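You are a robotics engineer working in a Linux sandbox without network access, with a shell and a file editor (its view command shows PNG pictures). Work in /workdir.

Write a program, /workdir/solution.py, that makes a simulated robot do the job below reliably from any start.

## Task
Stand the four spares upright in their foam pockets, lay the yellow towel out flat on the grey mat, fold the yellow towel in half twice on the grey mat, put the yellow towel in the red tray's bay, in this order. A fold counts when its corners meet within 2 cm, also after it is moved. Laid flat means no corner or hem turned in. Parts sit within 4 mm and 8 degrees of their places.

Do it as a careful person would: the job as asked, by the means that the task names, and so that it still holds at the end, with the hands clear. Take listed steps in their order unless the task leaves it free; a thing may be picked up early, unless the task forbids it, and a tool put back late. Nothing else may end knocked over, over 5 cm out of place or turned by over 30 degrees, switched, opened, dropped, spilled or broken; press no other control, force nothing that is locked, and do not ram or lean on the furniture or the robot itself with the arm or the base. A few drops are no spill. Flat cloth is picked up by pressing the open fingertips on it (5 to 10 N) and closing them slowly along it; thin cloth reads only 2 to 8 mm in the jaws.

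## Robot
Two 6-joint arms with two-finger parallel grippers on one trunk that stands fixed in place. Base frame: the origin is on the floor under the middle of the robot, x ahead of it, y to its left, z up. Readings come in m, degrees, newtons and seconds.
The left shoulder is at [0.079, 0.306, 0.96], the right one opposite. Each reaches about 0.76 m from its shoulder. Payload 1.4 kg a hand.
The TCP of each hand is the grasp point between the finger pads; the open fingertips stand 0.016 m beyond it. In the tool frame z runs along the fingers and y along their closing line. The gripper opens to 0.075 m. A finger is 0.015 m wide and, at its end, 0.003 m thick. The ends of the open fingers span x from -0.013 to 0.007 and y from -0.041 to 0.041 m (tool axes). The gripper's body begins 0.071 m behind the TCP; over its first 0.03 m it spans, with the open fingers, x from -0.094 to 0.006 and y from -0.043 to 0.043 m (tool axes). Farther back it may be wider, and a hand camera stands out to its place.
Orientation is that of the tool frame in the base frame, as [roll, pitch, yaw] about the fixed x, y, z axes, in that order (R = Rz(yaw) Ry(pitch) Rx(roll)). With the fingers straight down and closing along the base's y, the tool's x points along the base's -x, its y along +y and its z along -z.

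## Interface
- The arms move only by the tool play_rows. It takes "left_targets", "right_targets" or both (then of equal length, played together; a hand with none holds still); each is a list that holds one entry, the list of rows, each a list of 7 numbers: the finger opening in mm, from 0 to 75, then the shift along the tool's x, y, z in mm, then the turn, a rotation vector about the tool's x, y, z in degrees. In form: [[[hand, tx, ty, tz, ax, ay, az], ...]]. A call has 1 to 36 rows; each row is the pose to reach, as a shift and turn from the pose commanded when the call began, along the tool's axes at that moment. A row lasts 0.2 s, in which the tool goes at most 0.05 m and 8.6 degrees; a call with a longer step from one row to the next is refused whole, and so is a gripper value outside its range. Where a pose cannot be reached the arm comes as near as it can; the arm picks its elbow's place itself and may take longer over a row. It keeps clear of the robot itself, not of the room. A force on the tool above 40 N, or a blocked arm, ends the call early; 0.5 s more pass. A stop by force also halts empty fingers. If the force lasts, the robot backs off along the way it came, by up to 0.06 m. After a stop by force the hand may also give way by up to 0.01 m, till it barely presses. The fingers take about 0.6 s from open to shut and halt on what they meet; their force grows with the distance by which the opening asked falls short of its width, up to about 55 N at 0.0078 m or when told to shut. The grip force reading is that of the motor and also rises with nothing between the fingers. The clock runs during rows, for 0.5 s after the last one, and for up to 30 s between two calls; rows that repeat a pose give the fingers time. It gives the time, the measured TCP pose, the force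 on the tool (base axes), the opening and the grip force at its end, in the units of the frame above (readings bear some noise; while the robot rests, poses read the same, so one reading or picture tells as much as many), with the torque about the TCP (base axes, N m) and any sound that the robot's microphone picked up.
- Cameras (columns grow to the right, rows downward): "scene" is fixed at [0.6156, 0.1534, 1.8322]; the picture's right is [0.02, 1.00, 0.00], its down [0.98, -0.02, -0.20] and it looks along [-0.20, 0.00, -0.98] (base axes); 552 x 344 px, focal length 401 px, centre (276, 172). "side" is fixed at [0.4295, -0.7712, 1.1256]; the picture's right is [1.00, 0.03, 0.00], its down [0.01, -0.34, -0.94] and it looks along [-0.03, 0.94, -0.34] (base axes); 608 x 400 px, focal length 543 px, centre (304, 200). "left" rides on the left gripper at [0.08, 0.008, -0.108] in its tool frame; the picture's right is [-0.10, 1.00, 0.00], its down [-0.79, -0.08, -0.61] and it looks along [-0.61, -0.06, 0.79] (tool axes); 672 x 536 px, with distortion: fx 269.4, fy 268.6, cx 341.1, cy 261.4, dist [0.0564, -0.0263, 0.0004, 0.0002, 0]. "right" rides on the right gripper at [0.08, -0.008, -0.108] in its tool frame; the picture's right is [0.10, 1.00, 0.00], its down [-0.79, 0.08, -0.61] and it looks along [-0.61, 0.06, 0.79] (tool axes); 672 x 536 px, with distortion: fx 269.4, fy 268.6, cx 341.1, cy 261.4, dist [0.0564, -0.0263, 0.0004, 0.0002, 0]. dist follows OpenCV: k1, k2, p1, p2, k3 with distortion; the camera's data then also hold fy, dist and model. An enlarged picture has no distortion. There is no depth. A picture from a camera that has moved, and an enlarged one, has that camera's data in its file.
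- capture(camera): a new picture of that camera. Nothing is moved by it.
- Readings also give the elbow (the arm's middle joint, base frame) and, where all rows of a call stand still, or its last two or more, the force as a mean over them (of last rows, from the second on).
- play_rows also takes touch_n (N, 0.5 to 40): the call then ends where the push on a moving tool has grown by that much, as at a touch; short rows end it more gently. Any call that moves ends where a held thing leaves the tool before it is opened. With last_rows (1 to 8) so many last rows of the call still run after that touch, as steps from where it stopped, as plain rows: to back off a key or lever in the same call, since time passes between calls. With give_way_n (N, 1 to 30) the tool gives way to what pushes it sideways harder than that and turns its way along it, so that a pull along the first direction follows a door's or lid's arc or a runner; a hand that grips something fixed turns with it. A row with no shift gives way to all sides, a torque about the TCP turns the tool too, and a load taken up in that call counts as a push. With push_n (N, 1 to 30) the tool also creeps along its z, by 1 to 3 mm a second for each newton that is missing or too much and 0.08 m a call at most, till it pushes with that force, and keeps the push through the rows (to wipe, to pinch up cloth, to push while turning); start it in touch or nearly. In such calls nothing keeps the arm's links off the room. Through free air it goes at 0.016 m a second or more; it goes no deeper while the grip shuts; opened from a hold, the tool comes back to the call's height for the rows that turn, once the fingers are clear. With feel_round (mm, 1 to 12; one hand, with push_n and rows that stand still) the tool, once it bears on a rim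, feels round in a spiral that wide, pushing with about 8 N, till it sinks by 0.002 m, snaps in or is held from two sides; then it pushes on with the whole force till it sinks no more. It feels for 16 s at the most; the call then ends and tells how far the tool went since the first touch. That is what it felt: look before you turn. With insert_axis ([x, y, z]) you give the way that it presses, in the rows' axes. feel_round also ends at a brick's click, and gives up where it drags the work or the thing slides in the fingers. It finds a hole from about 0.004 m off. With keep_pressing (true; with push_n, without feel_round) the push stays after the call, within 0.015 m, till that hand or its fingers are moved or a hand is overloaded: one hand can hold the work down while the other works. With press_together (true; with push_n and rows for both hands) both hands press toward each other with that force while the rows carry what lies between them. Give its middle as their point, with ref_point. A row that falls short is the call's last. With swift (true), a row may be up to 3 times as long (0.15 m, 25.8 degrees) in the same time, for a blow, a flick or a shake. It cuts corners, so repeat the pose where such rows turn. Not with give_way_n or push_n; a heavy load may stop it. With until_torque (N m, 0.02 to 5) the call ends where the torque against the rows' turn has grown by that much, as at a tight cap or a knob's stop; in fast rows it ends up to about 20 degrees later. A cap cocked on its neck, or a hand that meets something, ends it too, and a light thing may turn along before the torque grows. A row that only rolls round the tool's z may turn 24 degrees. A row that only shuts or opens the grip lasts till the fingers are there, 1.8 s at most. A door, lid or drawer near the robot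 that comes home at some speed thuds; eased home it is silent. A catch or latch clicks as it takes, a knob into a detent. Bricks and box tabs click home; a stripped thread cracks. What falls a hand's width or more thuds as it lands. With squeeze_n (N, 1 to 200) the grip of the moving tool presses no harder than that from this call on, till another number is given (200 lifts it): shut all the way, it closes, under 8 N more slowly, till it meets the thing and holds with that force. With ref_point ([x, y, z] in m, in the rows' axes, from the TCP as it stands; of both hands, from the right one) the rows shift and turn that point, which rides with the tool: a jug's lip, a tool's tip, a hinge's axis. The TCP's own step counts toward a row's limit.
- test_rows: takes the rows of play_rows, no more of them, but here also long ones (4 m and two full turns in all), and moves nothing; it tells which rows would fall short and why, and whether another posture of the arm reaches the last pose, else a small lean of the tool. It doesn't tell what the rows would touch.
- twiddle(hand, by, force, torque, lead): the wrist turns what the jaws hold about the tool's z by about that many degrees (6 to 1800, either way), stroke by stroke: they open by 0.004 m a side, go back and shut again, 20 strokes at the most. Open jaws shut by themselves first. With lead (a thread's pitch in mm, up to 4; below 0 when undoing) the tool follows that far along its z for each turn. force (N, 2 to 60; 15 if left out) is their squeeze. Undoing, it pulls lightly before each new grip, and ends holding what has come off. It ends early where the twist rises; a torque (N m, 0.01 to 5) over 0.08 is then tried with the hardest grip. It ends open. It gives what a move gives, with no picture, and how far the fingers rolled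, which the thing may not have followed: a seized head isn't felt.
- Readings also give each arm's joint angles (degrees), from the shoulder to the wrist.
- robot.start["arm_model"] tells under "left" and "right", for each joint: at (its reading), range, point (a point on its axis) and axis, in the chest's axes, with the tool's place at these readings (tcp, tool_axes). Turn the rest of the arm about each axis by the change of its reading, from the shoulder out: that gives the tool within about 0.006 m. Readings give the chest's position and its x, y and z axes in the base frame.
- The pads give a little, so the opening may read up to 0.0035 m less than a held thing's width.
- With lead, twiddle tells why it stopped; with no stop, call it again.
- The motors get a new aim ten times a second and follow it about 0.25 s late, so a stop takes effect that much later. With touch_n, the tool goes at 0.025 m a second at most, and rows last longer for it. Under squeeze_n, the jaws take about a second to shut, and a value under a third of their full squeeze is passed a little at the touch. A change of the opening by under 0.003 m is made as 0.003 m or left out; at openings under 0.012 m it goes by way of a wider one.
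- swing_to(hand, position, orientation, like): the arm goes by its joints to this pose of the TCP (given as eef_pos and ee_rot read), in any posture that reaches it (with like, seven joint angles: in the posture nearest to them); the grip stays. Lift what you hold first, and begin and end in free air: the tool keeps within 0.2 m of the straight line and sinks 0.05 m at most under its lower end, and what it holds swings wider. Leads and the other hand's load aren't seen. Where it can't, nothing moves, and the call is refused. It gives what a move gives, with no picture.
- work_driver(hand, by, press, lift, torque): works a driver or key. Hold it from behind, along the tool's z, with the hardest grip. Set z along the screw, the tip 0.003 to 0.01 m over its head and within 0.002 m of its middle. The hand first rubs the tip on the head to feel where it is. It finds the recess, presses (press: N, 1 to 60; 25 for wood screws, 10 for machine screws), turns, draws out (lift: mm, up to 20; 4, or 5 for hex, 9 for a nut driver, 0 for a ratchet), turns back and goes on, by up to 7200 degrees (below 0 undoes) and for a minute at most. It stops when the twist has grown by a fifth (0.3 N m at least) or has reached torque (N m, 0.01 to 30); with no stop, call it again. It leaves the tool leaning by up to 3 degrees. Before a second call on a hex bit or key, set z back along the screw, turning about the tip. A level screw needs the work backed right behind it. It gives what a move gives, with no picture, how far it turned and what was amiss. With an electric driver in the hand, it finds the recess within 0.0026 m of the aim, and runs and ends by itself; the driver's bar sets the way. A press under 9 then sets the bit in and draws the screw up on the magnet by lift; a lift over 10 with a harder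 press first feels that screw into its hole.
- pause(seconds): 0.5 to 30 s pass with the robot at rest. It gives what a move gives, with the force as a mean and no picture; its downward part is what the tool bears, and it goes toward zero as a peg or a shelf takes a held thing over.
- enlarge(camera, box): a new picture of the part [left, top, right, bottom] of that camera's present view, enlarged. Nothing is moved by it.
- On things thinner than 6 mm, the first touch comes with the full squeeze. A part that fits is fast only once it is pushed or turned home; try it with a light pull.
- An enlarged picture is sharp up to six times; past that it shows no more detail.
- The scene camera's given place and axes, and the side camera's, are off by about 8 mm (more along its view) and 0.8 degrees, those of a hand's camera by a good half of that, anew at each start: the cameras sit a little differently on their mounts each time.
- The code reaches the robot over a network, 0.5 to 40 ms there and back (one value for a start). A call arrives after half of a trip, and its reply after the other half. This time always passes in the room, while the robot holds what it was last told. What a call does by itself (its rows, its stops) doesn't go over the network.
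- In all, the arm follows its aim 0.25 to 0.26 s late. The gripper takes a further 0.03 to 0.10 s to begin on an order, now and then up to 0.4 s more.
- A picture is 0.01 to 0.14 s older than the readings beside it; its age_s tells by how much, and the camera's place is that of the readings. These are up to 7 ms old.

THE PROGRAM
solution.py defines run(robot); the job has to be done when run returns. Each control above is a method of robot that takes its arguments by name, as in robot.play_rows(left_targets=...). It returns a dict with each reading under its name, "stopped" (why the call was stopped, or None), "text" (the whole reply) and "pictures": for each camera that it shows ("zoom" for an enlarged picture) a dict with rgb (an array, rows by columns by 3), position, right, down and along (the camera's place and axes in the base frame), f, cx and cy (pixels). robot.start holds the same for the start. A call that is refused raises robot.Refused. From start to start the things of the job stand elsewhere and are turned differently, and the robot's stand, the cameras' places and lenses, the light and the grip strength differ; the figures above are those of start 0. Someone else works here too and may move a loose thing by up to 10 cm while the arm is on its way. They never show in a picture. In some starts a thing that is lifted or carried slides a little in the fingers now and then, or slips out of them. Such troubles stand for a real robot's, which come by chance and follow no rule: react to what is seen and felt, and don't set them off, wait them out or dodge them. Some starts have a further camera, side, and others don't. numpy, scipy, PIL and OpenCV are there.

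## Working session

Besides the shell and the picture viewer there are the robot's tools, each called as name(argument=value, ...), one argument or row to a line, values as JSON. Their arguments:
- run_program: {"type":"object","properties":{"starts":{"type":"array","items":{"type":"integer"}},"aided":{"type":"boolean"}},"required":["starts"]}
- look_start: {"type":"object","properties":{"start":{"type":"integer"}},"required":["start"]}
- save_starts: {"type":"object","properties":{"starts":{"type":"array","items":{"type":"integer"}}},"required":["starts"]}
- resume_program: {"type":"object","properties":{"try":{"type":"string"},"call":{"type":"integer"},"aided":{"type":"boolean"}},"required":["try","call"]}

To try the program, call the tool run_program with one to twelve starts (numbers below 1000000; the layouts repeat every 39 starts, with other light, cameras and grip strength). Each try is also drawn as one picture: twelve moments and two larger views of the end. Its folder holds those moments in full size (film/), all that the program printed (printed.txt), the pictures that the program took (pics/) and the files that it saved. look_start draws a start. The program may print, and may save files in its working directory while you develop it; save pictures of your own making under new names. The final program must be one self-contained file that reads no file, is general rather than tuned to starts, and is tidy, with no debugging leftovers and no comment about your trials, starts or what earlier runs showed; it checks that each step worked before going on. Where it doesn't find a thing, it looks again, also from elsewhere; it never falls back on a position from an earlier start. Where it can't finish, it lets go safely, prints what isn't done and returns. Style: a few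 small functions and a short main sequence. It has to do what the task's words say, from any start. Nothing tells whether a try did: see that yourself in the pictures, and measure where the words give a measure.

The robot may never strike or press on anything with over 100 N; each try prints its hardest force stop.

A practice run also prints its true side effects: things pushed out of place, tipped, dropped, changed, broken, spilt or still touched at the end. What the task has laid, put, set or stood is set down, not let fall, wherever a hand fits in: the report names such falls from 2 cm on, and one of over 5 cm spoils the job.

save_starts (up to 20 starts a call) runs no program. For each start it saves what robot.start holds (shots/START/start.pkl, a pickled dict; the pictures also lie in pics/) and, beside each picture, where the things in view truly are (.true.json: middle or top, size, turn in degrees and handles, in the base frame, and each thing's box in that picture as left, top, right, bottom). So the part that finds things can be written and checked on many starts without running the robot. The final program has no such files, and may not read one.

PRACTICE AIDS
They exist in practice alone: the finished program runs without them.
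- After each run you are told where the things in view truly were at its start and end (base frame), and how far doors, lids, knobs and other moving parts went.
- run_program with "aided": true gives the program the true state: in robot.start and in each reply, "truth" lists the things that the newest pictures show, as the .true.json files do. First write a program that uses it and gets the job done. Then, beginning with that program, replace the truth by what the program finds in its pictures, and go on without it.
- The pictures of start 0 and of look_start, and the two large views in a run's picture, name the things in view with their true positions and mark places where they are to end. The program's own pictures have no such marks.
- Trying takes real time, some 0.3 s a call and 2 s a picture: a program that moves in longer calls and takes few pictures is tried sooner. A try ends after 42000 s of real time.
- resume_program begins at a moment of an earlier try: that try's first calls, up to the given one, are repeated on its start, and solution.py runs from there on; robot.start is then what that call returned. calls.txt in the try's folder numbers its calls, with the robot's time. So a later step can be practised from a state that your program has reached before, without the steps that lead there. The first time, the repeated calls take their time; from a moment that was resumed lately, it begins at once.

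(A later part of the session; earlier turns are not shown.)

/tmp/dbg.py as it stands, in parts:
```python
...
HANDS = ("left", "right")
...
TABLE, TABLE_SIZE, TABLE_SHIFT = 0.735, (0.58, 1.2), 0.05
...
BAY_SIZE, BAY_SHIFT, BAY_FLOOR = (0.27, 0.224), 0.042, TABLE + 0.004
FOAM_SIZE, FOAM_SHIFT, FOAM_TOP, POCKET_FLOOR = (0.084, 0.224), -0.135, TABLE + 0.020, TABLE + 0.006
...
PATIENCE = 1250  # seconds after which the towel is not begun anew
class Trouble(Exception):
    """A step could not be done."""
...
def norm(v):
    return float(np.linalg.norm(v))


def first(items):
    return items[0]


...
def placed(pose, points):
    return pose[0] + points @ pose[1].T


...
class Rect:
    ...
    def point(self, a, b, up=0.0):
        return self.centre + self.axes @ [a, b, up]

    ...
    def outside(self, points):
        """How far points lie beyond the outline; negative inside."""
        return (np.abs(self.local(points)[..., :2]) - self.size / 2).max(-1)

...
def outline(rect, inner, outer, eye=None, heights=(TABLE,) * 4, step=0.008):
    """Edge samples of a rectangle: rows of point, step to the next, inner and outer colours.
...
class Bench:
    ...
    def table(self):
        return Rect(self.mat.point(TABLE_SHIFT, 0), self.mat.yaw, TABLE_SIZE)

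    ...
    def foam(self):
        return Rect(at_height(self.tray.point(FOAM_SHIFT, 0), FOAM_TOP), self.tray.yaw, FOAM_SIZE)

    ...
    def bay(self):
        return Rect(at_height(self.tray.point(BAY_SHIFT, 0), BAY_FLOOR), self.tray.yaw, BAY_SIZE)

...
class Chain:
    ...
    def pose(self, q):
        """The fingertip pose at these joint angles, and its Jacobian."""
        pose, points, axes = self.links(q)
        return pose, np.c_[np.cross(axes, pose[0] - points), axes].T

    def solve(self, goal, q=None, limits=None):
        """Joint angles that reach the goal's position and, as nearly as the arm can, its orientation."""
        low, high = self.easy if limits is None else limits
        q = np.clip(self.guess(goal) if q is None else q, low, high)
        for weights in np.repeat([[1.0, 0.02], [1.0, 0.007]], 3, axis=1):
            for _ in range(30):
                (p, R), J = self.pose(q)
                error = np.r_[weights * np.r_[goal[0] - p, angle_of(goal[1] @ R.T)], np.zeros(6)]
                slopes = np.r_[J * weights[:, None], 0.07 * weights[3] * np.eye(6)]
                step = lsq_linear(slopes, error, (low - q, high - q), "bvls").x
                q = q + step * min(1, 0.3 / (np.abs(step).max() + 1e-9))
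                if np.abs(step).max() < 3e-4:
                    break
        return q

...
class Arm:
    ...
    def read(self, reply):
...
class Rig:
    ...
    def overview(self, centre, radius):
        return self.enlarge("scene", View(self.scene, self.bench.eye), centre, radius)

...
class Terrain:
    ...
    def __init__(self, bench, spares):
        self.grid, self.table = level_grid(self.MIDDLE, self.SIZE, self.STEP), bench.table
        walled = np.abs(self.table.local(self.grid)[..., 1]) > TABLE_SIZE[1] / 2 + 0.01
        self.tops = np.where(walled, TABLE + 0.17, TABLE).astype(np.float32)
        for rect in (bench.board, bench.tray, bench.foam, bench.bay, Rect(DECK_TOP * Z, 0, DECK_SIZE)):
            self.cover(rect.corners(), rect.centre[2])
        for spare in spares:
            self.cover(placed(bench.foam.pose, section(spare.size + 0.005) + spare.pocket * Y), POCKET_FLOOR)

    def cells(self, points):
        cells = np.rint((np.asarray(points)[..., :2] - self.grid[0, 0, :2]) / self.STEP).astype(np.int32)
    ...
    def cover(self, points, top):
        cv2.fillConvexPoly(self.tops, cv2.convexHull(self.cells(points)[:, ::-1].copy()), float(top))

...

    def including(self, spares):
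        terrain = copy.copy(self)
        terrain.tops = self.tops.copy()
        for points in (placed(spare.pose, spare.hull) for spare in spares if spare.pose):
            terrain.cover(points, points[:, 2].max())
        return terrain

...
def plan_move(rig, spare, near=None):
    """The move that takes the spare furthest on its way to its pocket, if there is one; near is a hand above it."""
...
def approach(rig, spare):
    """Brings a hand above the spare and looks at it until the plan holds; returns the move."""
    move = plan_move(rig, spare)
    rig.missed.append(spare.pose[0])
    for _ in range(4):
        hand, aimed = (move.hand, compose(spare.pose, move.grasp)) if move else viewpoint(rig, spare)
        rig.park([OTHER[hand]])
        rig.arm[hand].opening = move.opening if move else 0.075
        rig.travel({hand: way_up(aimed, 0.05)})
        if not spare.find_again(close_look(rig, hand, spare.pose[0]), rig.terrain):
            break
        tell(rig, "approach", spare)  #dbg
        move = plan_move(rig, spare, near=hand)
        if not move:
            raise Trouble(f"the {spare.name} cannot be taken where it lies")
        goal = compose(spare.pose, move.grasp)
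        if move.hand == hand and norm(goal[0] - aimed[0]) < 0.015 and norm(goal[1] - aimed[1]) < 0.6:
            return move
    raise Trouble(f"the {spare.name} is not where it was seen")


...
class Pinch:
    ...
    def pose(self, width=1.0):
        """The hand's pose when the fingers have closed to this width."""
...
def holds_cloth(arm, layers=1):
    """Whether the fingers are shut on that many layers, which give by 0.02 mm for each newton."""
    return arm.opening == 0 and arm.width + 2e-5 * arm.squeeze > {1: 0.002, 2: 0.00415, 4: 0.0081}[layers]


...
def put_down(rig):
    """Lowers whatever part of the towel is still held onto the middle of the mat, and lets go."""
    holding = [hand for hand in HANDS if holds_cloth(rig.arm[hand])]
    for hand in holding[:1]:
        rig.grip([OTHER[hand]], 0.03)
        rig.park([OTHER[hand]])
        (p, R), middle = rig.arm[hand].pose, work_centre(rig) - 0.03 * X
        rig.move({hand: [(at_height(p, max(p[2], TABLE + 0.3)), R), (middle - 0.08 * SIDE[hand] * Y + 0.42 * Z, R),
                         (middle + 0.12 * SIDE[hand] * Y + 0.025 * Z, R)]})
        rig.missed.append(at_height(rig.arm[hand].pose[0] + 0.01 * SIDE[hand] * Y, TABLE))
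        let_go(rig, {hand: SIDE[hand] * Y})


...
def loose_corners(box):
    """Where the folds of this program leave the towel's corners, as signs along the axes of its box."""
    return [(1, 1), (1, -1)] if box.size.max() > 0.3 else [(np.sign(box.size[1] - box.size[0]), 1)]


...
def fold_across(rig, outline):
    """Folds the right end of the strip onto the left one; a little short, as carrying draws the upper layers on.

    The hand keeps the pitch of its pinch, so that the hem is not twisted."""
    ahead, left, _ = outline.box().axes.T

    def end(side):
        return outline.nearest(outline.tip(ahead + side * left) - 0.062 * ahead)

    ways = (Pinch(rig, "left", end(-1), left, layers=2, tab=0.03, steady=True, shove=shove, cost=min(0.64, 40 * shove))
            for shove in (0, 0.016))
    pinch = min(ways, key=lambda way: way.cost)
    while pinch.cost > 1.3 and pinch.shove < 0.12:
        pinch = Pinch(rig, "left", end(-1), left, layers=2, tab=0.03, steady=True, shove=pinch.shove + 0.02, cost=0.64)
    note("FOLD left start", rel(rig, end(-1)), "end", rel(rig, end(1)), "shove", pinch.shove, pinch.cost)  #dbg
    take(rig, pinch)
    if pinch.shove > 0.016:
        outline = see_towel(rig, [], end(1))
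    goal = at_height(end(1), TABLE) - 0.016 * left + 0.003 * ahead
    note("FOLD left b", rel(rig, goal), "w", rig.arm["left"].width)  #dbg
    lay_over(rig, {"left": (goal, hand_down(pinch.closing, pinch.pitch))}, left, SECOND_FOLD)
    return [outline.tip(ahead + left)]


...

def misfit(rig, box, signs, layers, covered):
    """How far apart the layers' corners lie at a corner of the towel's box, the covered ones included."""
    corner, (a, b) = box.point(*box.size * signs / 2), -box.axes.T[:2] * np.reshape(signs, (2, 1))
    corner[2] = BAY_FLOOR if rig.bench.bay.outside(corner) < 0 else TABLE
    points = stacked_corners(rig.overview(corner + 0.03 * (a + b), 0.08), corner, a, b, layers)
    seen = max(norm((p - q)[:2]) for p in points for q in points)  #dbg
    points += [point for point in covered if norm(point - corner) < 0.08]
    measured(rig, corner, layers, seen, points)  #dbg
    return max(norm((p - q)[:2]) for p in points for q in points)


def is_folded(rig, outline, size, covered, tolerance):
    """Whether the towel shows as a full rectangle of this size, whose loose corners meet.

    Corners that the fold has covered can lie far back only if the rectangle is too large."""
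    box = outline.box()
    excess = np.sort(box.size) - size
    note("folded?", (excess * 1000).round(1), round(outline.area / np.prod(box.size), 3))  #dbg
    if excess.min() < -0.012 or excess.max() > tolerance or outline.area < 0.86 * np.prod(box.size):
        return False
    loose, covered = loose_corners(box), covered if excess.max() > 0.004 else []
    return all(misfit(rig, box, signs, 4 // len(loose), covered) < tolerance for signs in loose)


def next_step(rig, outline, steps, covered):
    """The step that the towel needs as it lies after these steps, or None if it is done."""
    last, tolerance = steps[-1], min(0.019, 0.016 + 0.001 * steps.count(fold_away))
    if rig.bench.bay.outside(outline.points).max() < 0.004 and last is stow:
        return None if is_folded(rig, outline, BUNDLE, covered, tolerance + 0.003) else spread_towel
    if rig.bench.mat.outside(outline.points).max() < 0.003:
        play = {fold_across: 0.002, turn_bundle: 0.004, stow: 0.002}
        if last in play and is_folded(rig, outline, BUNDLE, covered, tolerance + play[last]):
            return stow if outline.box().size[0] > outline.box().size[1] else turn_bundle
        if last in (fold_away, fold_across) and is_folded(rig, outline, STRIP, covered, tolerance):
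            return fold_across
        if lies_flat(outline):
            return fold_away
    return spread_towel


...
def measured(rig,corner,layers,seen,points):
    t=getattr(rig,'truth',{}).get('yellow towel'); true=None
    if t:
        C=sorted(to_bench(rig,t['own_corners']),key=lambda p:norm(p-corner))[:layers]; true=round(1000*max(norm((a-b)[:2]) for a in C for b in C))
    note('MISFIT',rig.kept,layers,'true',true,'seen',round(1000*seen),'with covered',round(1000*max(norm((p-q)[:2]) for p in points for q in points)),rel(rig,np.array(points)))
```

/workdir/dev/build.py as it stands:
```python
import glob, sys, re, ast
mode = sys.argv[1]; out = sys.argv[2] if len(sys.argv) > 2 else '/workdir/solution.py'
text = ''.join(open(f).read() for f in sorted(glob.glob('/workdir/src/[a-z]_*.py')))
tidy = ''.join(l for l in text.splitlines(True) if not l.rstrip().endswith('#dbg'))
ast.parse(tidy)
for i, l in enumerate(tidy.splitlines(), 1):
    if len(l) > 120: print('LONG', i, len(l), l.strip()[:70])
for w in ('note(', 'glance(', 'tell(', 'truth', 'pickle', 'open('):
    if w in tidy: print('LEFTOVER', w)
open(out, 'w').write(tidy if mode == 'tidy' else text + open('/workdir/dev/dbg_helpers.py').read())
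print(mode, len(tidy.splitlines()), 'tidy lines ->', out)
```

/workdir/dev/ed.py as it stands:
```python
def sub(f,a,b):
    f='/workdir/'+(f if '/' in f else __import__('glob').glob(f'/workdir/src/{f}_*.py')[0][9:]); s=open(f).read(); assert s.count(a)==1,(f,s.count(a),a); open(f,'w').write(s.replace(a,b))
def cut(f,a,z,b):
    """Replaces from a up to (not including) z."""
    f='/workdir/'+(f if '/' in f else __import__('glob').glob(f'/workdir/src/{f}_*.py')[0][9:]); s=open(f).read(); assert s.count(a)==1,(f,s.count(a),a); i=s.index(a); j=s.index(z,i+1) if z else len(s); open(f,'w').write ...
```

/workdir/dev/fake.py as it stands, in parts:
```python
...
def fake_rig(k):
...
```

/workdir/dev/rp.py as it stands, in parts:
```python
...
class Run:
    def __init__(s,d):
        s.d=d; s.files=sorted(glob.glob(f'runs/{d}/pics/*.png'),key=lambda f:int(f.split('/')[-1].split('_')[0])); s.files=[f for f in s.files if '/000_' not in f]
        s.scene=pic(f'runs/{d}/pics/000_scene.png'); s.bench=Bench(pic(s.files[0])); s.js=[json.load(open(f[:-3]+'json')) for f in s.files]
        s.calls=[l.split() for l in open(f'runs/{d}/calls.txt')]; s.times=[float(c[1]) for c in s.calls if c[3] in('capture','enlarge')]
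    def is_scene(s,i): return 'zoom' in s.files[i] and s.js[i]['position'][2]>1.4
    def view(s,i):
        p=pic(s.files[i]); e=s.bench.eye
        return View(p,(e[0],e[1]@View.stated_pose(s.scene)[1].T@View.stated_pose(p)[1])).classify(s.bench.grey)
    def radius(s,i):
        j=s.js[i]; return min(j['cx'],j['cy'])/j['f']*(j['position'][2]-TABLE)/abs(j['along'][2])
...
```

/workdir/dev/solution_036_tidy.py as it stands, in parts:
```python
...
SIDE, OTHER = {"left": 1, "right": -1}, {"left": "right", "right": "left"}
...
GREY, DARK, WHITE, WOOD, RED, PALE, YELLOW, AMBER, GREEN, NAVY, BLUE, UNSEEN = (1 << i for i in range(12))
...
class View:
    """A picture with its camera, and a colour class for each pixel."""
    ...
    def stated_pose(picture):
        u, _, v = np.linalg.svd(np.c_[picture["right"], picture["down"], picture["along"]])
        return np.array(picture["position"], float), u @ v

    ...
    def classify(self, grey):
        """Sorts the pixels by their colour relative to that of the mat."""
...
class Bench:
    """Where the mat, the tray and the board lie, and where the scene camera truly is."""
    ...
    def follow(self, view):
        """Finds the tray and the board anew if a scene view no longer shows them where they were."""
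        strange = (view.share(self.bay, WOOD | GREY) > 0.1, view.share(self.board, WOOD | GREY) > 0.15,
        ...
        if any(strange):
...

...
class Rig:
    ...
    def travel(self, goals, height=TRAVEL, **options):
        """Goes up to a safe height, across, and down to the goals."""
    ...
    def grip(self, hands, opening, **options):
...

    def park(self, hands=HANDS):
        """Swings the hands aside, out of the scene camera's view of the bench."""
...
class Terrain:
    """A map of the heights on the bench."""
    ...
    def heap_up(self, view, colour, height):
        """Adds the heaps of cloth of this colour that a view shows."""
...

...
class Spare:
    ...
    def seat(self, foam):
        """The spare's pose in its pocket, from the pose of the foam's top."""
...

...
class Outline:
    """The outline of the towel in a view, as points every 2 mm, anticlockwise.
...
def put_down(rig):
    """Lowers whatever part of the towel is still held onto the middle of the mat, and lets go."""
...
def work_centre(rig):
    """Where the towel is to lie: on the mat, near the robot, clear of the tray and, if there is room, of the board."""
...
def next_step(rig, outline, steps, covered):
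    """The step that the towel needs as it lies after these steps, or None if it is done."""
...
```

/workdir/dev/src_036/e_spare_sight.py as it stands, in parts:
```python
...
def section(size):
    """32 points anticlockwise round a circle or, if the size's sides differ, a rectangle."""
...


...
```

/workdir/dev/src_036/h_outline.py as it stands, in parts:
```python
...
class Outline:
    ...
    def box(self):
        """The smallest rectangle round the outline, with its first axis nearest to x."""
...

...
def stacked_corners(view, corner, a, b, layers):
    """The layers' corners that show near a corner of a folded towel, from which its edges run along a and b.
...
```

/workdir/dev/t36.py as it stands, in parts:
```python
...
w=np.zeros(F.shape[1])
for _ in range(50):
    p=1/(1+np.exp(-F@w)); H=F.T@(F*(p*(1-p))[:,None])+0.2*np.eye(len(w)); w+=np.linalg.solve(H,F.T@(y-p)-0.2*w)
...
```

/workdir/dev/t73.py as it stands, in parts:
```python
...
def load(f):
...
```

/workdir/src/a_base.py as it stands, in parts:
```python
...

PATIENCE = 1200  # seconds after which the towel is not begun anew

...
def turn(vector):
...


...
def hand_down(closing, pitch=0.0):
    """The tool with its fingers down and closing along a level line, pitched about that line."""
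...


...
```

```bash
cd /workdir && grep -n "def move" -A34 src/c_arm.py; grep -n "def play" -A42 src/c_arm.py; sed -n 1,60p dev/t5.py; ls runs/036_start254 runs/036_start254/pics | head -20; ls runs/036_start254/pics | wc -l
```

```text
261:    def move(self, ways, step=0.04, swing=False, opening=None, **options):
262-        """Takes each hand through its poses: along straight lines, or round its base with swing."""
263-        ways = {hand: way if isinstance(way, list) else [way] for hand, way in ways.items()}
264-        paths = {hand: [self.arm[hand].q] for hand in ways}
265-        legs = list(zip(*ways.values()))
266-        for goals in legs:
267-            ends = {}
268-            for hand, goal in zip(ways, goals):
269-                chain = self.arm[hand].true
270-                ends[hand] = [(q, chain.pose(q)[0]) for q in (paths[hand][-1], chain.solve(goal))]
271-            length = max(max(norm(b[0] - a[0]) / step, np.abs(q1 - q0).max() / 0.14)
272-                         for (q0, a), (q1, b) in ends.values())
273-            shares = np.linspace(0, 1, int(length) + 2)[1:]
274-            if goals is legs[-1] and length * step > 0.012:
275-                shares = np.r_[shares[:-1], 1 - shares[0] * np.array([0.4, 0.12, 0])]
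276-            for hand, ((q0, a), (q1, b)) in ends.items():
277-                chain = self.arm[hand].true
278-                for share in shares:
279-                    q, p = q0 + (q1 - q0) * share, a[0] + (b[0] - a[0]) * share
280-                    if swing:
281-                        p = around(self.arm[hand].base, a[0], b[0], share)
282-                    q = chain.solve((p, chain.pose(q)[0][1]), q, chain.safe)
283-                    paths[hand].append(self.arm[hand].off_the_wall(q))
284-        for hand in ways if opening is not None else ():
285-            self.arm[hand].opening = opening
286-        self.play({hand: path[1:] for hand, path in paths.items()}, **options)
287-
288-    def travel(self, goals, height=TRAVEL, **options):
289-        """Goes up to a safe height, across, and down to the goals."""
290-        ways = {}
291-        for hand, (p, R) in goals.items():
292-            here, turned = self.arm[hand].pose
293-            ways[hand] = [(at_height(here, max(here[2], height)), turned), (at_height(p, max(p[2], height)), R), (p, R)]
294-        legs = [k for k in range(3) if k == 1 or any(
295-            norm(way[k][0] - (way[1][0] if k else self.arm[hand].pose[0])) > 0.005 for hand, way in ways.items())]
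205:    def play(self, paths, openings=None, forces=None, **options):
206-        """Follows joint paths of equal length."""
207-        count = len(next(iter(paths.values())))
208-        plans, rows = {}, {hand: [] for hand in paths}
209-        for hand, path in paths.items():
210-            arm = self.arm[hand]
211-            push = np.broadcast_to((forces or {}).get(hand, 0.0), (count, 3))
212-            plans[hand] = [arm.command] + arm.commands(path, push)
213-            arm.aim = arm.true.pose(path[-1])[0]
214-        for i in range(count):
215-            parts = int(max(rows_needed(*plan[i:i + 2]) for plan in plans.values())) + 1
216-            for hand, plan in plans.items():
217-                opening = openings[hand][i] if openings else self.arm[hand].opening
218-                rows[hand] += [(between(*plan[i:i + 2], (k + 1) / parts), opening) for k in range(parts)]
219-        while rows[hand]:
220-            turned = [max(norm(self.arm[h].row(*rows[h][k])[4:]) for h in rows) for k in range(len(rows[hand]))]
221-            length = min(36, np.argmax(np.r_[turned, 180] > 165))
222-            self.send({h: r[:length] for h, r in rows.items()}, **options)
223-            rows = {h: r[length:] for h, r in rows.items()}
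224-        for hand in paths: a = self.arm[hand]; note(f"   t={self.t} {hand} p={a.pose[0]} e={np.round((a.pose[0] - a.aim[0]) * 1000, 1)} r={np.degrees(angle_of(a.pose[1] @ a.aim[1].T)).round(1)} tilt={np.degrees(tilt(-a.pose[1][:, 2])):.0f} F={a.force} w={a.width} g={a.squeeze} dq={np.degrees(a.q - paths[hand][-1]).round(1)}")  #dbg
225-
226-    def send(self, rows, **options):
227-        """Plays one call of poses with openings, and makes sure that it ran to its end."""
228-        targets = {hand + "_targets": [[self.arm[hand].row(*row) for row in rows[hand]]] for hand in rows}
229-        reply = self.call("play_rows", **targets, **options)
230-        short = any("out of reach" in key for key in reply)
231-        for hand, (*_, (pose, opening)) in rows.items():
232-            arm = self.arm[hand]
233-            arm.opening = opening
234-            if short:
235-                self.regain(hand)
236-            elif not reply["stopped"]:
237-                arm.command = pose
238-            elif "left the tool" not in reply["stopped"]:
239-                arm.blocked.append(arm.aim)
240-            arm.stuck = short
241-        if short or reply["stopped"]:
242-            note("SHORT" if short else "STOP", self.t, reply["stopped"], [v for k, v in reply.items() if "out of reach" in k])  #dbg
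243-            raise Trouble("a move was stopped" if reply["stopped"] else "an arm cannot go there")
244-
245-    def regain(self, hand):
246-        """Commands a hand afresh, since a call that fell short leaves its last command unknown.
247-
exec(open('/workdir/dev/fake.py').read())
RealOutline=Outline; SH=[None]
class V:
    def project(s,p): return p
    def holds(s,p,m): return np.array([True])
def Outline(view,height=0,near=None):
    P=SH[0]; P=np.array(P() if callable(P) else P); P=np.c_[P[:,:2],np.full(len(P),TABLE+LAYER)]; o=RealOutline.__new__(RealOutline); ring=np.vstack([P,P[:1]])
    a=np.cross(P,np.roll(P,-1,0))[:,2].sum()/2; ring=ring[::int(np.sign(a))]; o.area=abs(a); o.view=V(); o.bulk=lambda p:0
    way=np.r_[0,np.cumsum(np.linalg.norm(np.diff(ring,axis=0),axis=1))]; o.points=np.transpose([np.interp(np.arange(0,way[-1],0.002),way,c) for c in ring.T]); o.centre=o.points.mean(0); o.exposure=lambda c,e:np.random.rand(); return o
def glance(*a): pass
Pinch.check=lambda s,v:None
spans=[]
def kite():
    h=[h for h in HANDS if holds_cloth(rig.arm[h])][0]; sg=SIDE[h]; tip=rig.arm[h].pose[0][:2]-0.3*unit([0.22,0.26*sg])
    return tip+np.array([(0,0),(0,.1),(.1,.2),(.15,.15),(.1,0)])*[1,sg]
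gap0=Line.gap
def gap(s):
    if not hasattr(s,'lim'): s.lim=spans.pop(0)
    return min(gap0(s),s.lim)
Line.gap=gap
tu=take_upper_flap
def take_upper_flap(rig,line,newer):
    SH[0]=w+np.array([(.06,-.22),(.06,.22),(-.15,.07),(-.1,.0),(-.15,-.07)]); return tu(rig,line,newer)
tl=take_lowest_corner
def take_lowest_corner(rig,h):
    SH[0]=kite; return tl(rig,h)
def fa(rig,o):
    SH[0]=Rect(S,0.02,(.14,.378)).corners(); fold_away(rig,o)
for k in map(int,sys.argv[2:]):
    rig=fake_rig(k); 
    for sp in rig.spares: sp.pose=sp.seat(rig.bench.foam.pose)
    rig.terrain=Terrain(rig.bench,rig.spares).including(rig.spares); M=rig.bench.mat.centre[:2]; W=work_centre(rig); w=W[:2]; print('=====',k,M,W)
    S=W.copy(); S[0]=max(.24,M[0]-.27)+.13
    spans[:]=[0.23,0.46,0.35,0.35]; low=[0]; play=rig.play
    def pl(paths,*a,**kw):
        for h,path in paths.items():
            for q in path:
                pose=rig.arm[h].true.pose(q)[0]; g=rig.terrain.gaps(placed(pose,hand_points(round(max(.008,rig.arm[h].opening),3)))); 
                if g.min()<-0.008 and g.min()<low[0]-0.003: low[0]=g.min(); print('  COLLIDES',h,pose[0],round(g.min(),3))
        return play(paths,*a,**kw)
    rig.play=pl
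    steps=((M+np.array([(-.028,-.164),(-.02,-.09),(0.02,0),(0,.08),(-.1,.07),(-.12,0),(-.1,-.15)]),spread_towel),(Rect(W,0.2,(.275,.37)).corners(),spread_towel),(Rect(W,0.02,(.28,.378)).corners(),fa),(Rect(S,0.02,(.14,.378)).corners(),fold_across),
      (Rect(S+(0,.094,0),0.02,(.14,.19)).corners(),turn_bundle),(Rect([max(.27,M[0]-.21)+.097,M[1]-.105,0],0.02,(.19,.14)).corners(),stow))
    for shape,f in steps[int(sys.argv[1]):]:
        try:
            SH[0]=shape; low[0]=0; f(rig,see_towel(rig)); a=rig.arm; print('   end tilt',[np.degrees(np.arcsin(a[h].pose[1][:2,2])).round() for h in HANDS])
        except Trouble as e: print('END',e)
    print('time',rig.t)
runs/036_start254:
calls.txt
film
film.png
pics
printed.txt
solution.py

runs/036_start254/pics:
000_left.json
000_left.png
000_right.json
000_right.png
000_scene.json
000_scene.png
000_side.json
000_side.png
002_scene.json
002_scene.png
005_left.json
318
```

```bash
cd /workdir && grep -n "class Rig" -A50 src/c_arm.py; grep -n "class Rect" -A34 src/*.py | cut -d- -f3- ; grep -n "def get_bearings" -A28 src/*.py | cut -d- -f3-; ls shots | tr '\n' ' '
```

```text
181:class Rig:
182-    """The robot: moves both arms in the frame of the bench, and takes located pictures."""
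183-
184-    def __init__(self, robot):
185-        self.robot, self.t = robot, 0.0
186-        self.arm = {hand: Arm(robot.start, hand) for hand in HANDS}
187-        self.scene = robot.start["pictures"]["scene"]
188-        self.bench, self.terrain, self.spares, self.missed = None, None, make_spares(), []
189-
190-    def call(self, control, **arguments):
191-        try:
192-            reply = getattr(self.robot, control)(**arguments)
193-        except self.robot.Refused as refusal:
194-            raise Trouble(f"the robot refused {control}: {refusal}") from refusal
195-        if "left_eef_pos" in reply:
196-            for arm in self.arm.values():
197-                arm.read(reply)
198-                if reply.get("stopped"):
199-                    arm.command, arm.strain = arm.reading, np.zeros(6)
200-        self.last = reply  #dbg
201-        self.t = reply.get("t", self.t)
202-        if "truth" in reply: self.truth = {**getattr(self, "truth", {}), **{t["name"]: t for t in reply["truth"]}}  #dbg
203-        return reply
204-
205-    def play(self, paths, openings=None, forces=None, **options):
206-        """Follows joint paths of equal length."""
207-        count = len(next(iter(paths.values())))
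208-        plans, rows = {}, {hand: [] for hand in paths}
209-        for hand, path in paths.items():
210-            arm = self.arm[hand]
211-            push = np.broadcast_to((forces or {}).get(hand, 0.0), (count, 3))
212-            plans[hand] = [arm.command] + arm.commands(path, push)
213-            arm.aim = arm.true.pose(path[-1])[0]
214-        for i in range(count):
215-            parts = int(max(rows_needed(*plan[i:i + 2]) for plan in plans.values())) + 1
216-            for hand, plan in plans.items():
217-                opening = openings[hand][i] if openings else self.arm[hand].opening
218-                rows[hand] += [(between(*plan[i:i + 2], (k + 1) / parts), opening) for k in range(parts)]
219-        while rows[hand]:
220-            turned = [max(norm(self.arm[h].row(*rows[h][k])[4:]) for h in rows) for k in range(len(rows[hand]))]
221-            length = min(36, np.argmax(np.r_[turned, 180] > 165))
222-            self.send({h: r[:length] for h, r in rows.items()}, **options)
223-            rows = {h: r[length:] for h, r in rows.items()}
224-        for hand in paths: a = self.arm[hand]; note(f"   t={self.t} {hand} p={a.pose[0]} e={np.round((a.pose[0] - a.aim[0]) * 1000, 1)} r={np.degrees(angle_of(a.pose[1] @ a.aim[1].T)).round(1)} tilt={np.degrees(tilt(-a.pose[1][:, 2])):.0f} F={a.force} w={a.width} g={a.squeeze} dq={np.degrees(a.q - paths[hand][-1]).round(1)}")  #dbg
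225-
226-    def send(self, rows, **options):
227-        """Plays one call of poses with openings, and makes sure that it ran to its end."""
228-        targets = {hand + "_targets": [[self.arm[hand].row(*row) for row in rows[hand]]] for hand in rows}
229-        reply = self.call("play_rows", **targets, **options)
230-        short = any("out of reach" in key for key in reply)
231-        for hand, (*_, (pose, opening)) in rows.items():
src/a_base.py:114:class Rect:
    """A level rectangle; its first axis points along yaw."""

    def __init__(self, centre, yaw, size):
        self.centre, self.yaw, self.size = np.array(centre, float), yaw, np.array(size, float)
        self.axes = turn(Z * yaw)
        self.pose = self.centre, self.axes

    def point(self, a, b, up=0.0):
        return self.centre + self.axes @ [a, b, up]

    def local(self, points):
        return (np.asarray(points) - self.centre) @ self.axes

    def outside(self, points):
        """How far points lie beyond the outline; negative inside."""
        return (np.abs(self.local(points)[..., :2]) - self.size / 2).max(-1)

    def corners(self):
        return np.array([self.point(*self.size * signs / 2) for signs in ((-1, -1), (1, -1), (1, 1), (-1, 1))])
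src/c_arm.py:347:    def get_bearings(self):
        """Finds the bench, and from above it where each hand and its fingertips truly are."""
        self.park()
        self.bench = Bench(self.call("capture", camera="scene")["pictures"]["scene"])
        for arm in self.arm.values():
            arm.leftmost = self.bench.table.corners()[2:, 1].min() - 0.05
        pictures = {hand: [] for hand in HANDS}
        for ahead, aside, up, twist in ((-0.1, 0.16, 0.2, 0.3), (-0.05, 0.15, 0.13, -0.3), (-0.08, 0.15, 0.11, 0.1)):
            middle = self.bench.mat.centre + [ahead, -0.03, up]
            self.move({h: (middle + SIDE[h] * aside * Y, hand_down(heading(np.pi / 2 - SIDE[h] * twist)))
                       for h in HANDS}, 0.045, swing=True, opening=0.075)
            for hand in HANDS:
                pictures[hand].append(self.look(hand).picture)
        for hand, arm in self.arm.items():
            arm.learn_fingers(arm.finger_offset(pictures[hand]))
            note("FINGERS", hand, (arm.finger_offset(pictures[hand]) * 1000).round(1))  #dbg

    def enlarge(self, camera, view, centre, radius):
        """An enlarged picture of what a camera, located by this view, sees around a point."""
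        pixels = view.project(centre + radius * np.r_[view.pose[1].T[:2], -view.pose[1].T[:2]])
        box = np.clip([pixels.min(0), pixels.max(0)], 0, view.limit + 1).round().astype(int)
        if (box[1] - box[0]).min() < 10:
            raise Trouble("a place is out of the camera's view")
        picture = self.call("enlarge", camera=camera, box=box.ravel().tolist())["pictures"]["zoom"]
        pose = view.pose[0], view.pose[1] @ View.stated_pose(view.picture)[1].T @ View.stated_pose(picture)[1]
        closer = View(picture, pose).classify(self.bench.grey if camera == "scene" else view.grey)
        self.keep(picture, closer, "zoom" if camera == "scene" else "near")  #dbg
        return closer

0 1 10 11 117 118 119 12 120 121 122 123 124 125 126 127 128 129 13 130 131 132 133 134 135 136 137 138 139 14 140 141 142 15 156 157 158 159 16 17 18 19 2 20 21 22 23 24 25 26 27 28 29 3 30 31 32 33 34 35 36 37 39 4 40 41 42 44 45 46 48 49 5 51 52 53 58 6 61 7 8 80 84 9 
```

```bash
cd /workdir && cat > /tmp/e1.py <<'EOF'
exec(open('dev/ed.py').read())
# second fold's goal
sub('k',"- 0.016 * left + 0.003 * ahead","- 0.0175 * left + 0.003 * ahead")
# a shut hand is never parked
sub('i','''    """Lowers whatever part of the towel is still held onto the middle of the mat, and lets go."""
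    holding = [hand for hand in HANDS if holds_cloth(rig.arm[hand])]
    for hand in holding[:1]:
''','''    """Lowers what is still held onto the mat, and lets go; shut fingers that read empty may yet hold a hem."""
    shut = [hand for hand in HANDS if rig.arm[hand].opening == 0]
    for hand in sorted(shut, key=lambda h: not holds_cloth(rig.arm[h]))[:1]:
''')
# checks
cut('l','def misfit(','def is_folded(','''def layer_corners(rig, box, signs, layers):
    """The layers' corners that show at a corner of the towel's box, the top one first."""
    corner, (a, b) = box.point(*box.size * signs / 2), -box.axes.T[:2] * np.reshape(signs, (2, 1))
    corner[2] = BAY_FLOOR if rig.bench.bay.outside(corner) < 0 else TABLE
    return stacked_corners(rig.overview(corner + 0.03 * (a + b), 0.08), corner, a, b, layers)


def misfit(rig, box, signs, layers, covered):
    """How far apart the layers' corners lie at a corner of the towel's box, the covered ones included."""
    points, corner = layer_corners(rig, box, signs, layers), box.point(*box.size * signs / 2)
    seen = max(norm((p - q)[:2]) for p in points for q in points)  #dbg
    points += [point for point in covered if norm(point - corner) < 0.08]
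    measured(rig, corner, layers, seen, points)  #dbg
    return max(norm((p - q)[:2]) for p in points for q in points)


def slack(rig, box):
    """How far the bundle's top corner lies back; stowing draws it outward by about a centimetre."""
    top, *outer = layer_corners(rig, box, loose_corners(box)[0], 4)
    return max((top - point) @ box.axes[:, 0] for point in outer)


''')
sub('l','''    last, tolerance = steps[-1], min(0.019, 0.016 + 0.001 * steps.count(fold_away))
''','''    last, tolerance = steps[-1], min(0.019, 0.016 + 0.001 * steps.count(fold_away))
    if rig.bench.table.outside(outline.points).min() > 0:
        raise Trouble("the towel is not on the table")
''')
sub('l','''            return stow if outline.box().size[0] > outline.box().size[1] else turn_bundle
''','''            if outline.box().size[0] < outline.box().size[1]:
                return turn_bundle
            if rig.t > PATIENCE or slack(rig, outline.box()) > 0.012 - 0.002 * steps.count(fold_across):
                return stow
''')
sub('l',"for _ in range(30):","for _ in range(50):")
sub('a',"PATIENCE = 1200","PATIENCE = 2400")
# a spare that lies against cloth
sub('d','''            self.cover(placed(bench.foam.pose, section(spare.size + 0.005) + spare.pocket * Y), POCKET_FLOOR)
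''','''            self.cover(placed(bench.foam.pose, section(spare.size + 0.005) + spare.pocket * Y), POCKET_FLOOR)
        self.firm = self.tops.copy()
''')
sub('d','''    def including(self, spares):
''','''    def flatten(self, point):
        """Leaves out the cloth round a point, since fingers can press it aside."""
        self.tops = np.where(np.linalg.norm((self.grid - point)[..., :2], axis=-1) < 0.06, self.firm, self.tops)

    def including(self, spares):
''')
sub('g','''        move = plan_move(rig, spare, near=hand)
        if not move:
            raise''','''        move = plan_move(rig, spare, near=hand)
        if not move:
            rig.terrain.flatten(spare.pose[0])
            move = plan_move(rig, spare, near=hand)
        if not move:
            raise''')
EOF
python /tmp/e1.py && python dev/build.py debug /tmp/dbg.py && cat dev/fake.py && grep -n "def box" -A12 src/h_outline.py; grep -n "class Spare" -A30 src/e_spare_sight.py; sed -n 1,400p runs/036_start254/calls.txt | awk '{print $1,$2,$4}' | sed -n '60,140p' | tr '\n' ';'
```

```text
debug 2167 tidy lines -> /tmp/dbg.py
exec(open('/workdir/dev/lib.py').read())
exec(open('/workdir/dev/aid.py').read()); LOOKS=False
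VERB=[0]
def note(*a):
    if VERB[0] or not str(a[0]).startswith('   '): print(*a)
class Fake:
    Refused=KeyError
    def __init__(s,k):
        s.start=pickle.load(open(f'/workdir/shots/{k}/start.pkl','rb')); s.t=0; s.w={h:0.075 for h in HANDS}; s.rig=None; s.maxspan=1; s.pos={}
    def play_rows(s,**kw):
        r={'stopped':None}; n=0
        for h in HANDS:
            a=s.rig.arm[h]
            if h not in s.pos: s.pos[h]=[a.command,a.q.copy()]
            if h+'_targets' in kw:
                rows=np.array(kw[h+'_targets'][0]); n=len(rows); assert n<=36
                d=np.diff(np.vstack([np.zeros(7),rows]),axis=0); assert np.linalg.norm(d[:,1:4],axis=1).max()<50.01 and np.linalg.norm(d[:,4:],axis=1).max()<8.7*1.6,'step'
                (p,R),q=s.pos[h]; tcp=p-FINGERTIP*R[:,2]; row=rows[-1]; R2=R@turn(np.radians(row[4:])); pose=(tcp+R@row[1:4]/1000+FINGERTIP*R2[:,2],R2)
                qq=q
                for row in rows:
                    R3=R@turn(np.radians(row[4:])); qc=a.stated.solve((tcp+R@row[1:4]/1000+FINGERTIP*R3[:,2],R3),qq,a.stated.range); qq=qc
                    q=np.clip(q,qc-a.sag-SLACK+BACKLASH,qc-a.sag+SLACK-BACKLASH)
                s.pos[h]=[pose,q]; s.w[h]=max(row[0]/1000,0.008)
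            q=s.pos[h][1]; p,R=a.stated.pose(q)[0]; ang=np.zeros(7); ang[JOINTS]=np.degrees(q)
            r.update({h+'_eef_pos':p-FINGERTIP*R[:,2],h+'_ee_rot':Rotation.from_matrix(R).as_euler('xyz',degrees=True),h+'_joint angles':ang,h+'_grip_width':s.w[h],h+'_gripper_force':50,h+'_force':[0,0,0]})
        s.t+=0.2*n+0.5; r['t']=round(s.t,1); return r
def true_bench(k):
    T=truth(k); B=Bench.__new__(Bench); B.eye=None
    B.mat=Rect(T['grey mat']['top'],0,MAT_SIZE); B.tray=Rect(at_height(T['red call-out tray']['centre'],TRAY_RIM),0,TRAY_SIZE); B.board=Rect(at_height(T['narrow spares board']['centre'],BOARD_TOP),np.radians(T['narrow spares board']['yaw']+90),BOARD_SIZE)
    return B,T
class FV:
    classes=np.full((4,4),YELLOW)
    def project(s,p): return p
    def holds(s,p,m): return np.array([True])
def nearest(a,g): return a.true.pose(a.off_the_wall(a.true.solve(g)))[0]
def fake_rig(k):
    f=Fake(k); rig=Rig(f); f.rig=rig; rig.bench,rig.T=true_bench(k); rig.look=lambda h:None; rig.overview=lambda *a:FV(); rig.kept=0; rig.t=0
    move=rig.move
    for a in rig.arm.values(): a.leftmost=rig.bench.table.corners()[2:,1].min()-0.05
    def mv(ways,*a,**kw):
        r=move(ways,*a,**kw)
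        for h,w in ways.items():
            for g in (w if isinstance(w,list) else [w]):
                p,R=nearest(rig.arm[h],g)
                if norm(p-g[0])>0.003: print('  UNREACHED',h,g[0],round(norm(p-g[0]),3))
        return r
    rig.move=mv
    return rig
65:    def box(self):
66-        """The smallest rectangle round the outline, with its first axis nearest to x."""
67-        centre, size, degrees = cv2.minAreaRect(self.points[:, :2].astype(np.float32) * 1000)
68-        quarters = round(degrees / 90)
69-        size = np.roll(size, quarters) / 1000
70-        return Rect([*np.divide(centre, 1000), self.centre[2]], np.radians(degrees - 90 * quarters), size)
71-
72-    def exposure(self, corner, edge):
73-        """How much of the hem that leaves a corner along this edge can be followed in the picture, from 0 to 1."""
74-        along, aside = np.arange(0.02, 0.2, 0.002), np.arange(-22, 23) * 0.001
75-        grid = corner.point + along[:, None, None] * edge + aside[None, :, None] * np.cross(Z, edge)
76-        tone = self.view.sample(self.view.tone, self.view.project(grid))
77-        shade = ndimage.gaussian_filter(tone[..., 2] + 0.3 * tone[..., 1], (2.5, 0.5))
54:class Spare:
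55-    """A spare: its shape as a mesh of coloured faces, the place of its pocket, and where it was last seen.
56-
57-    Its surfaces run from the middle of its foot to that of its top, each to a share of its width and height."""
58-
59-    def __init__(self, name, size, pocket, marks, surfaces, squeeze, crest=0.0, reversible=False):
60-        self.name, self.size, self.pocket, self.marks = name, np.array(size), pocket, marks
61-        self.squeeze, self.reversible, self.round = squeeze, reversible, size[0] == size[1]
62-        self.pose, self.seated = None, False
63-        profile, colours = [np.zeros(2)], []
64-        for width, height, colour in surfaces:
65-            count = int(norm((profile[-1] - (width, height)) * [size[1] / 2, size[2]]) / 0.005) + 1
66-            profile += list(np.linspace(profile[-1], (width, height), count + 1)[1:])
67-            colours += [[colour] * 32] * count
68-        mesh = np.array([section(size) * width + (height - 0.5) * size[2] * Z for width, height in profile])
69-        self.quads = np.array([mesh[:-1], np.roll(mesh[:-1], -1, 1), np.roll(mesh[1:], -1, 1), mesh[1:]])
70-        self.middles = self.quads.mean(0)
71-        self.normals = np.cross(self.quads[2] - self.quads[0], self.quads[3] - self.quads[1]) / 2
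72-        self.sure = np.array(colours)
73-        self.maybe = np.select([self.sure & PRINTED > 0, self.sure == HONEY, self.sure == DARK, self.sure == LIGHT],
74-                               [ANY, HONEY | WOOD, DARK | GREY, DULL], self.sure)
75-        self.sure &= ANY
76-        self.vivid = self.sure[0, 0] & ~DULL
77-        self.hull = np.vstack([section(size)[::2] + up * Z for up in np.linspace(-0.5, 0.5, 4) * size[2]])
78-        self.hull = np.vstack([self.hull, (size[2] / 2 + crest) * Z])
79-        self.rim = section(self.size + POCKET_PLAY) + pocket * Y
80-
81-    def seat(self, foam):
82-        """The spare's pose in its pocket, from the pose of the foam's top."""
83-        return compose(foam, (np.array([0, self.pocket, POCKET_FLOOR - FOAM_TOP + self.size[2] / 2]), np.eye(3)))
84-
60 86.6 play_rows;61 88.1 play_rows;62 89.5 play_rows;63 89.5 capture;64 89.6 enlarge;65 95.3 play_rows;66 95.3 capture;67 95.4 enlarge;68 97.1 play_rows;69 97.8 play_rows;70 99.3 play_rows;71 99.4 capture;72 99.5 enlarge;73 107.5 play_rows;74 113.0 play_rows;75 113.1 capture;76 113.1 enlarge;77 115.5 play_rows;78 117.1 play_rows;79 118.5 play_rows;80 118.5 capture;81 118.7 enlarge;82 123.0 play_rows;83 123.0 capture;84 123.1 enlarge;85 128.0 play_rows;86 128.0 capture;87 128.1 enlarge;88 129.1 play_rows;89 130.7 play_rows;90 136.3 play_rows;91 140.3 play_rows;92 140.3 capture;93 140.4 enlarge;94 145.2 play_rows;95 146.5 play_rows;96 147.8 play_rows;97 147.9 capture;98 148.0 enlarge;99 152.3 play_rows;100 152.3 capture;101 152.4 enlarge;102 153.8 play_rows;103 154.8 play_rows;104 156.3 play_rows;105 156.4 capture;106 156.4 enlarge;107 164.4 play_rows;108 169.6 play_rows;109 169.6 capture;110 169.7 enlarge;111 172.0 play_rows;112 173.6 play_rows;113 174.9 play_rows;114 174.9 capture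;115 175.0 enlarge;116 178.3 play_rows;117 178.4 capture;118 178.4 enlarge;119 183.1 play_rows;120 183.1 capture;121 183.2 enlarge;122 184.2 play_rows;123 185.8 play_rows;124 192.0 play_rows;125 196.2 play_rows;126 196.2 capture;127 196.3 enlarge;128 201.2 play_rows;129 202.6 play_rows;130 203.9 play_rows;131 203.9 capture;132 204.0 enlarge;133 209.8 play_rows;134 209.8 capture;135 209.9 enlarge;136 211.3 play_rows;137 212.3 play_rows;138 213.8 play_rows;139 213.8 capture;140 213.9 enlarge;
```

```bash
cd /workdir && cat > dev/t84.py <<'EOF'
exec(open('dev/rp.py').read())
import types
FIN={'036_start250':10,'036_start247':13,'036_start234':14,'036_start242':15,'036_start238':18,'036_start270':20,'036_start258':21,'036_start266':22,'036_start265':30,'035_start206':8.5,'035_start208':11,'035_start197':12,'035_start209':17.5,'035_start226':18.4,'035_start205':24}
def measured(*a): pass
part=int(sys.argv[1])
for d in sorted(FIN,key=FIN.get)[part::3]:
    r=Run(d); n=len(r.files); res=[]
    for i in range(n-1,20,-1):
        if all(r.is_scene(k) for k in (i,i-1,i-2)) and r.js[i]['f']>2.2*r.js[i-2]['f'] and r.js[i-2]['f']>1.1*r.js[i-1]['f']:
            try: o=Outline(r.view(i-2))
            except Trouble: continue
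            box=o.box()
            if box.size.max()>.3: break
            if box.size.max()<.17: continue
            r.bench.follow(r.view(i-1)); v=r.view(i)
            rig=types.SimpleNamespace(bench=r.bench,overview=lambda *a:v,t=500)
            inbay=r.bench.bay.outside(box.centre)<0; along=box.size[0]>box.size[1]
            steps=[None,spread_towel,fold_away,fold_across]+[turn_bundle]*int(along)+[stow]*int(inbay)
            s=next_step(rig,o,steps,[])
            res.append((getattr(s,'__name__','done'),round(slack(rig,box)*1000) if along and not inbay else None))
    print(d,FIN[d],res[::-1],flush=True)
if part==0:
    r=Run('036_start262'); n=len(r.files); k=0
    for i in range(n-1,20,-1):
        if r.is_scene(i) and 0.2<r.radius(i)<0.33:
            try: o=Outline(r.view(i))
            except Trouble as e: print(i,e); continue
            print('262',i,round(r.times[i]),o.box().centre,o.box().size,'off table by',r.bench.table.outside(o.points).min().round(3)); k+=1
            if k>3: break
EOF
for p in 0 1 2; do timeout 200 python dev/t84.py $p > /tmp/t84_$p.txt 2>&1 & done; wait; cat /tmp/t84_?.txt
```

```text
035_start206 8.5 [('turn_bundle', None), ('stow', 17), ('done', None)]
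035_start197 12 [('turn_bundle', None), ('stow', 16), ('done', None)]
036_start242 15 [('turn_bundle', None), ('stow', 14), ('done', None)]
035_start226 18.4 [('turn_bundle', None), ('stow', 11), ('done', None)]
036_start266 22 [('turn_bundle', None), ('spread_towel', 6), ('done', None)]
262 225 998 [0.2754 0.4839 0.738 ] [0.029  0.0506] off table by 0.004
262 220 985 [0.2754 0.4838 0.738 ] [0.029  0.0505] off table by 0.004
262 215 970 [0.2754 0.4838 0.738 ] [0.029  0.0505] off table by 0.004
262 210 953 [0.2754 0.4841 0.738 ] [0.029  0.0511] off table by 0.004
036_start250 10 [('turn_bundle', None), ('stow', 17), ('done', None)]
036_start247 13 [('turn_bundle', None), ('stow', 15), ('done', None)]
035_start209 17.5 [('turn_bundle', None), ('stow', 17), ('done', None)]
036_start270 20 [('turn_bundle', None), ('spread_towel', 8), ('done', None)]
035_start205 24 [('turn_bundle', None), ('stow', 19), ('done', None)]
035_start208 11 [('spread_towel', None), ('stow', 14), ('done', None)]
036_start234 14 [('turn_bundle', None), ('stow', 17), ('done', None)]
036_start238 18 [('turn_bundle', None), ('spread_towel', 5), ('done', None)]
036_start258 21 [('turn_bundle', None), ('stow', 13), ('done', None)]
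036_start265 30 [('turn_bundle', None), ('spread_towel', 2), ('spread_towel', 2), ('spread_towel', 2), ('done', None)]
```

```bash
cd /workdir && cat dev/lib.py | head -20; cat > dev/t85.py <<'EOF'
exec(open('/workdir/dev/fake.py').read())
import json
def pic(f):
    j=json.load(open(f[:-3]+'json')); j['rgb']=cv2.imread(f)[...,::-1].copy(); return j
import glob
d='036_start254'; files=[f for f in sorted(glob.glob(f'runs/{d}/pics/*.png'),key=lambda f:int(f.split('/')[-1].split('_')[0])) if '/000_' not in f]
scene=pic(f'runs/{d}/pics/000_scene.png'); bench=Bench(pic(files[0]))
def view(f):
    p=pic(f); e=bench.eye
    return View(p,(e[0],e[1]@View.stated_pose(scene)[1].T@View.stated_pose(p)[1])).classify(bench.grey)
def radius(f):
    j=json.load(open(f[:-3]+'json')); return min(j['cx'],j['cy'])/j['f']*(j['position'][2]-TABLE)/abs(j['along'][2]) if 'zoom' in f and j['position'][2]>1.4 else 0
wides=[f for f in files if radius(f)>0.35]; print(len(wides))
rig=fake_rig(254%39); rig.bench=bench; wide=view(wides[-1]); bench.follow(wide)
cap=[s for s in rig.spares if 'capac' in s.name][0]
for s in rig.spares:
    if s is not cap: s.pose=s.seat(bench.foam.pose)
def terrain():
    rig.terrain=Terrain(bench,rig.spares); rig.terrain.heap_up(wide,YELLOW,0.075); rig.terrain.heap_up(wide,NAVY,0.14)
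print(cap.size,TABLE)
for yaw in np.arange(0,np.pi*2,np.pi/3):
    terrain(); cap.pose=(np.array([.398,.003,.755]),turn(Z*yaw)@turn(Y*np.pi/2))
    a=plan_move(rig,cap); rig.terrain.flatten(cap.pose[0]); b=plan_move(rig,cap)
    print('yaw',round(np.degrees(yaw)),'before',a and (a.hand,a.aim),'after',b and (b.hand,b.aim),rig.terrain.tops.dtype)
# put_down with a shut hand that reads empty, and with two shut hands
rig=fake_rig(3); rig.terrain=Terrain(rig.bench,rig.spares); rig.park()
for shut,empty in ((['left'],['left']),(['right'],['right']),(HANDS,['left']),(HANDS,[]),([],[])):
    rig.travel({h:(work_centre(rig)+[0,SIDE[h]*0.16,0.1],hand_down(Y)) for h in HANDS},opening=0.03)
    if shut: rig.grip(shut,0.0)
    for h in empty: rig.arm[h].width=0.0003
    t=rig.t; put_down(rig); print(shut,empty,'->',{h:(rig.arm[h].opening,rig.arm[h].pose[0].round(2).tolist()) for h in HANDS},round(rig.t-t,1))
EOF
python dev/build.py debug && timeout 200 python dev/t85.py 2>&1 | tail -30; python dev/build.py tidy
```

```text
import sys,glob,json,re,pickle; sys.path[:0]=['/workdir/dev','/workdir']
for _f in sorted(glob.glob(__import__('os').environ.get('SRC','/workdir/src')+'/[a-z]_*.py')): exec(compile(open(_f).read(),_f,'exec'))
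from mont import mont
from vis0 import load,truth
np.set_printoptions(precision=4,suppress=True,linewidth=200)
def note(*a): pass
PAL={GREY:(128,128,128),DARK:(30,30,30),WHITE:(255,255,255),WOOD:(130,180,220),RED:(0,0,255),PALE:(150,200,120),YELLOW:(0,220,255),GREEN:(0,160,0),BLUE:(255,60,0),NAVY:(120,40,0),AMBER:(0,130,255)}
def paint(v):
    im=np.zeros(v.rgb.shape,np.uint8)
    for k,c in PAL.items(): im[v.classes==k]=c
    return im
def bgr(v): return v.rgb[...,::-1].astype(np.uint8).copy()
def dots(im,uv,c=(255,0,255),r=1,s=1):
    for u in np.asarray(uv).reshape(-1,2): cv2.circle(im,(int(((u[0]+.5)*s-.5)*16),int(((u[1]+.5)*s-.5)*16)),int(16*r),c,-1,cv2.LINE_AA,4)
    return im
class Obj: pass
def old_grey(f,B):
    d=f.rsplit('/',1)[0]; tag=f.split('_')[-1][:-4]
    if tag=='near': tag=glob.glob(f"{d}/v{int(f.split('/v')[-1][:3])-1:03d}_*")[0].split('_')[-1][:-4]
    k=pickle.load(open(sorted(glob.glob(f'{d}/v*_{tag}.pkl'))[0],'rb')); return View(k['picture'],k['pose']).find_grey(B.mat.centre,0.42)
debug 2167 tidy lines -> /workdir/solution.py
8
[0.03 0.03 0.05] 0.735
plan capacitor left lay price 0.98 tries 42 pick tilt 27 place tilt 23 open 0.014 [0.3412 0.0089 0.7499] [0.5  0.87 0.  ]
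plan capacitor left lay price 0.53 tries 43 pick tilt 15 place tilt 0 open 0.020 [0.3412 0.0089 0.7499] [-0.96 -0.26  0.  ]
yaw 0 before ('left', 'lay') after ('left', 'lay') float32
plan capacitor left lay price 0.10 tries 0 pick tilt 0 place tilt 0 open 0.020 [0.3412 0.0089 0.75  ] [-0.71  0.7   0.  ]
yaw 60 before None after ('left', 'lay') float32
plan capacitor left lay price 0.00 tries 0 pick tilt 0 place tilt 0 open 0.020 [0.3412 0.0089 0.75  ] [-0.71  0.7   0.  ]
yaw 120 before None after ('left', 'lay') float32
plan capacitor left stand price 1.24 tries 4 pick tilt 56 place tilt 34 open 0.014 [0.3112 0.0389 0.76  ] [0. 0. 1.]
plan capacitor left stand price 0.99 tries 11 pick tilt 56 place tilt 34 open 0.020 [0.3112 0.0389 0.76  ] [0. 0. 1.]
yaw 180 before ('left', 'stand') after ('left', 'stand') float32
plan capacitor left lay price 0.47 tries 0 pick tilt 0 place tilt 0 open 0.014 [0.3412 0.0089 0.75  ] [-0.71  0.7   0.  ]
yaw 240 before None after ('left', 'lay') float32
plan capacitor right stand price 0.88 tries 3 pick tilt 45 place tilt 45 open 0.020 [0.3412 0.0089 0.76  ] [0. 0. 1.]
yaw 300 before None after ('right', 'stand') float32
['left'] ['left'] -> {'left': (0.03, [0.41, 0.3, 0.82]), 'right': (0.03, [0.27, -0.36, 0.98])} 14.6
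['right'] ['right'] -> {'left': (0.03, [0.11, 0.51, 0.98]), 'right': (0.03, [0.41, 0.02, 0.82])} 14.6
('left', 'right') ['left'] -> {'left': (0.03, [0.11, 0.51, 0.98]), 'right': (0.03, [0.41, 0.02, 0.82])} 14.6
('left', 'right') [] -> {'left': (0.03, [0.41, 0.3, 0.82]), 'right': (0.03, [0.27, -0.36, 0.98])} 14.6
[] [] -> {'left': (0.03, [0.44, 0.32, 0.84]), 'right': (0.03, [0.44, 0.0, 0.83])} 0.0
tidy 2167 tidy lines -> /workdir/solution.py
```

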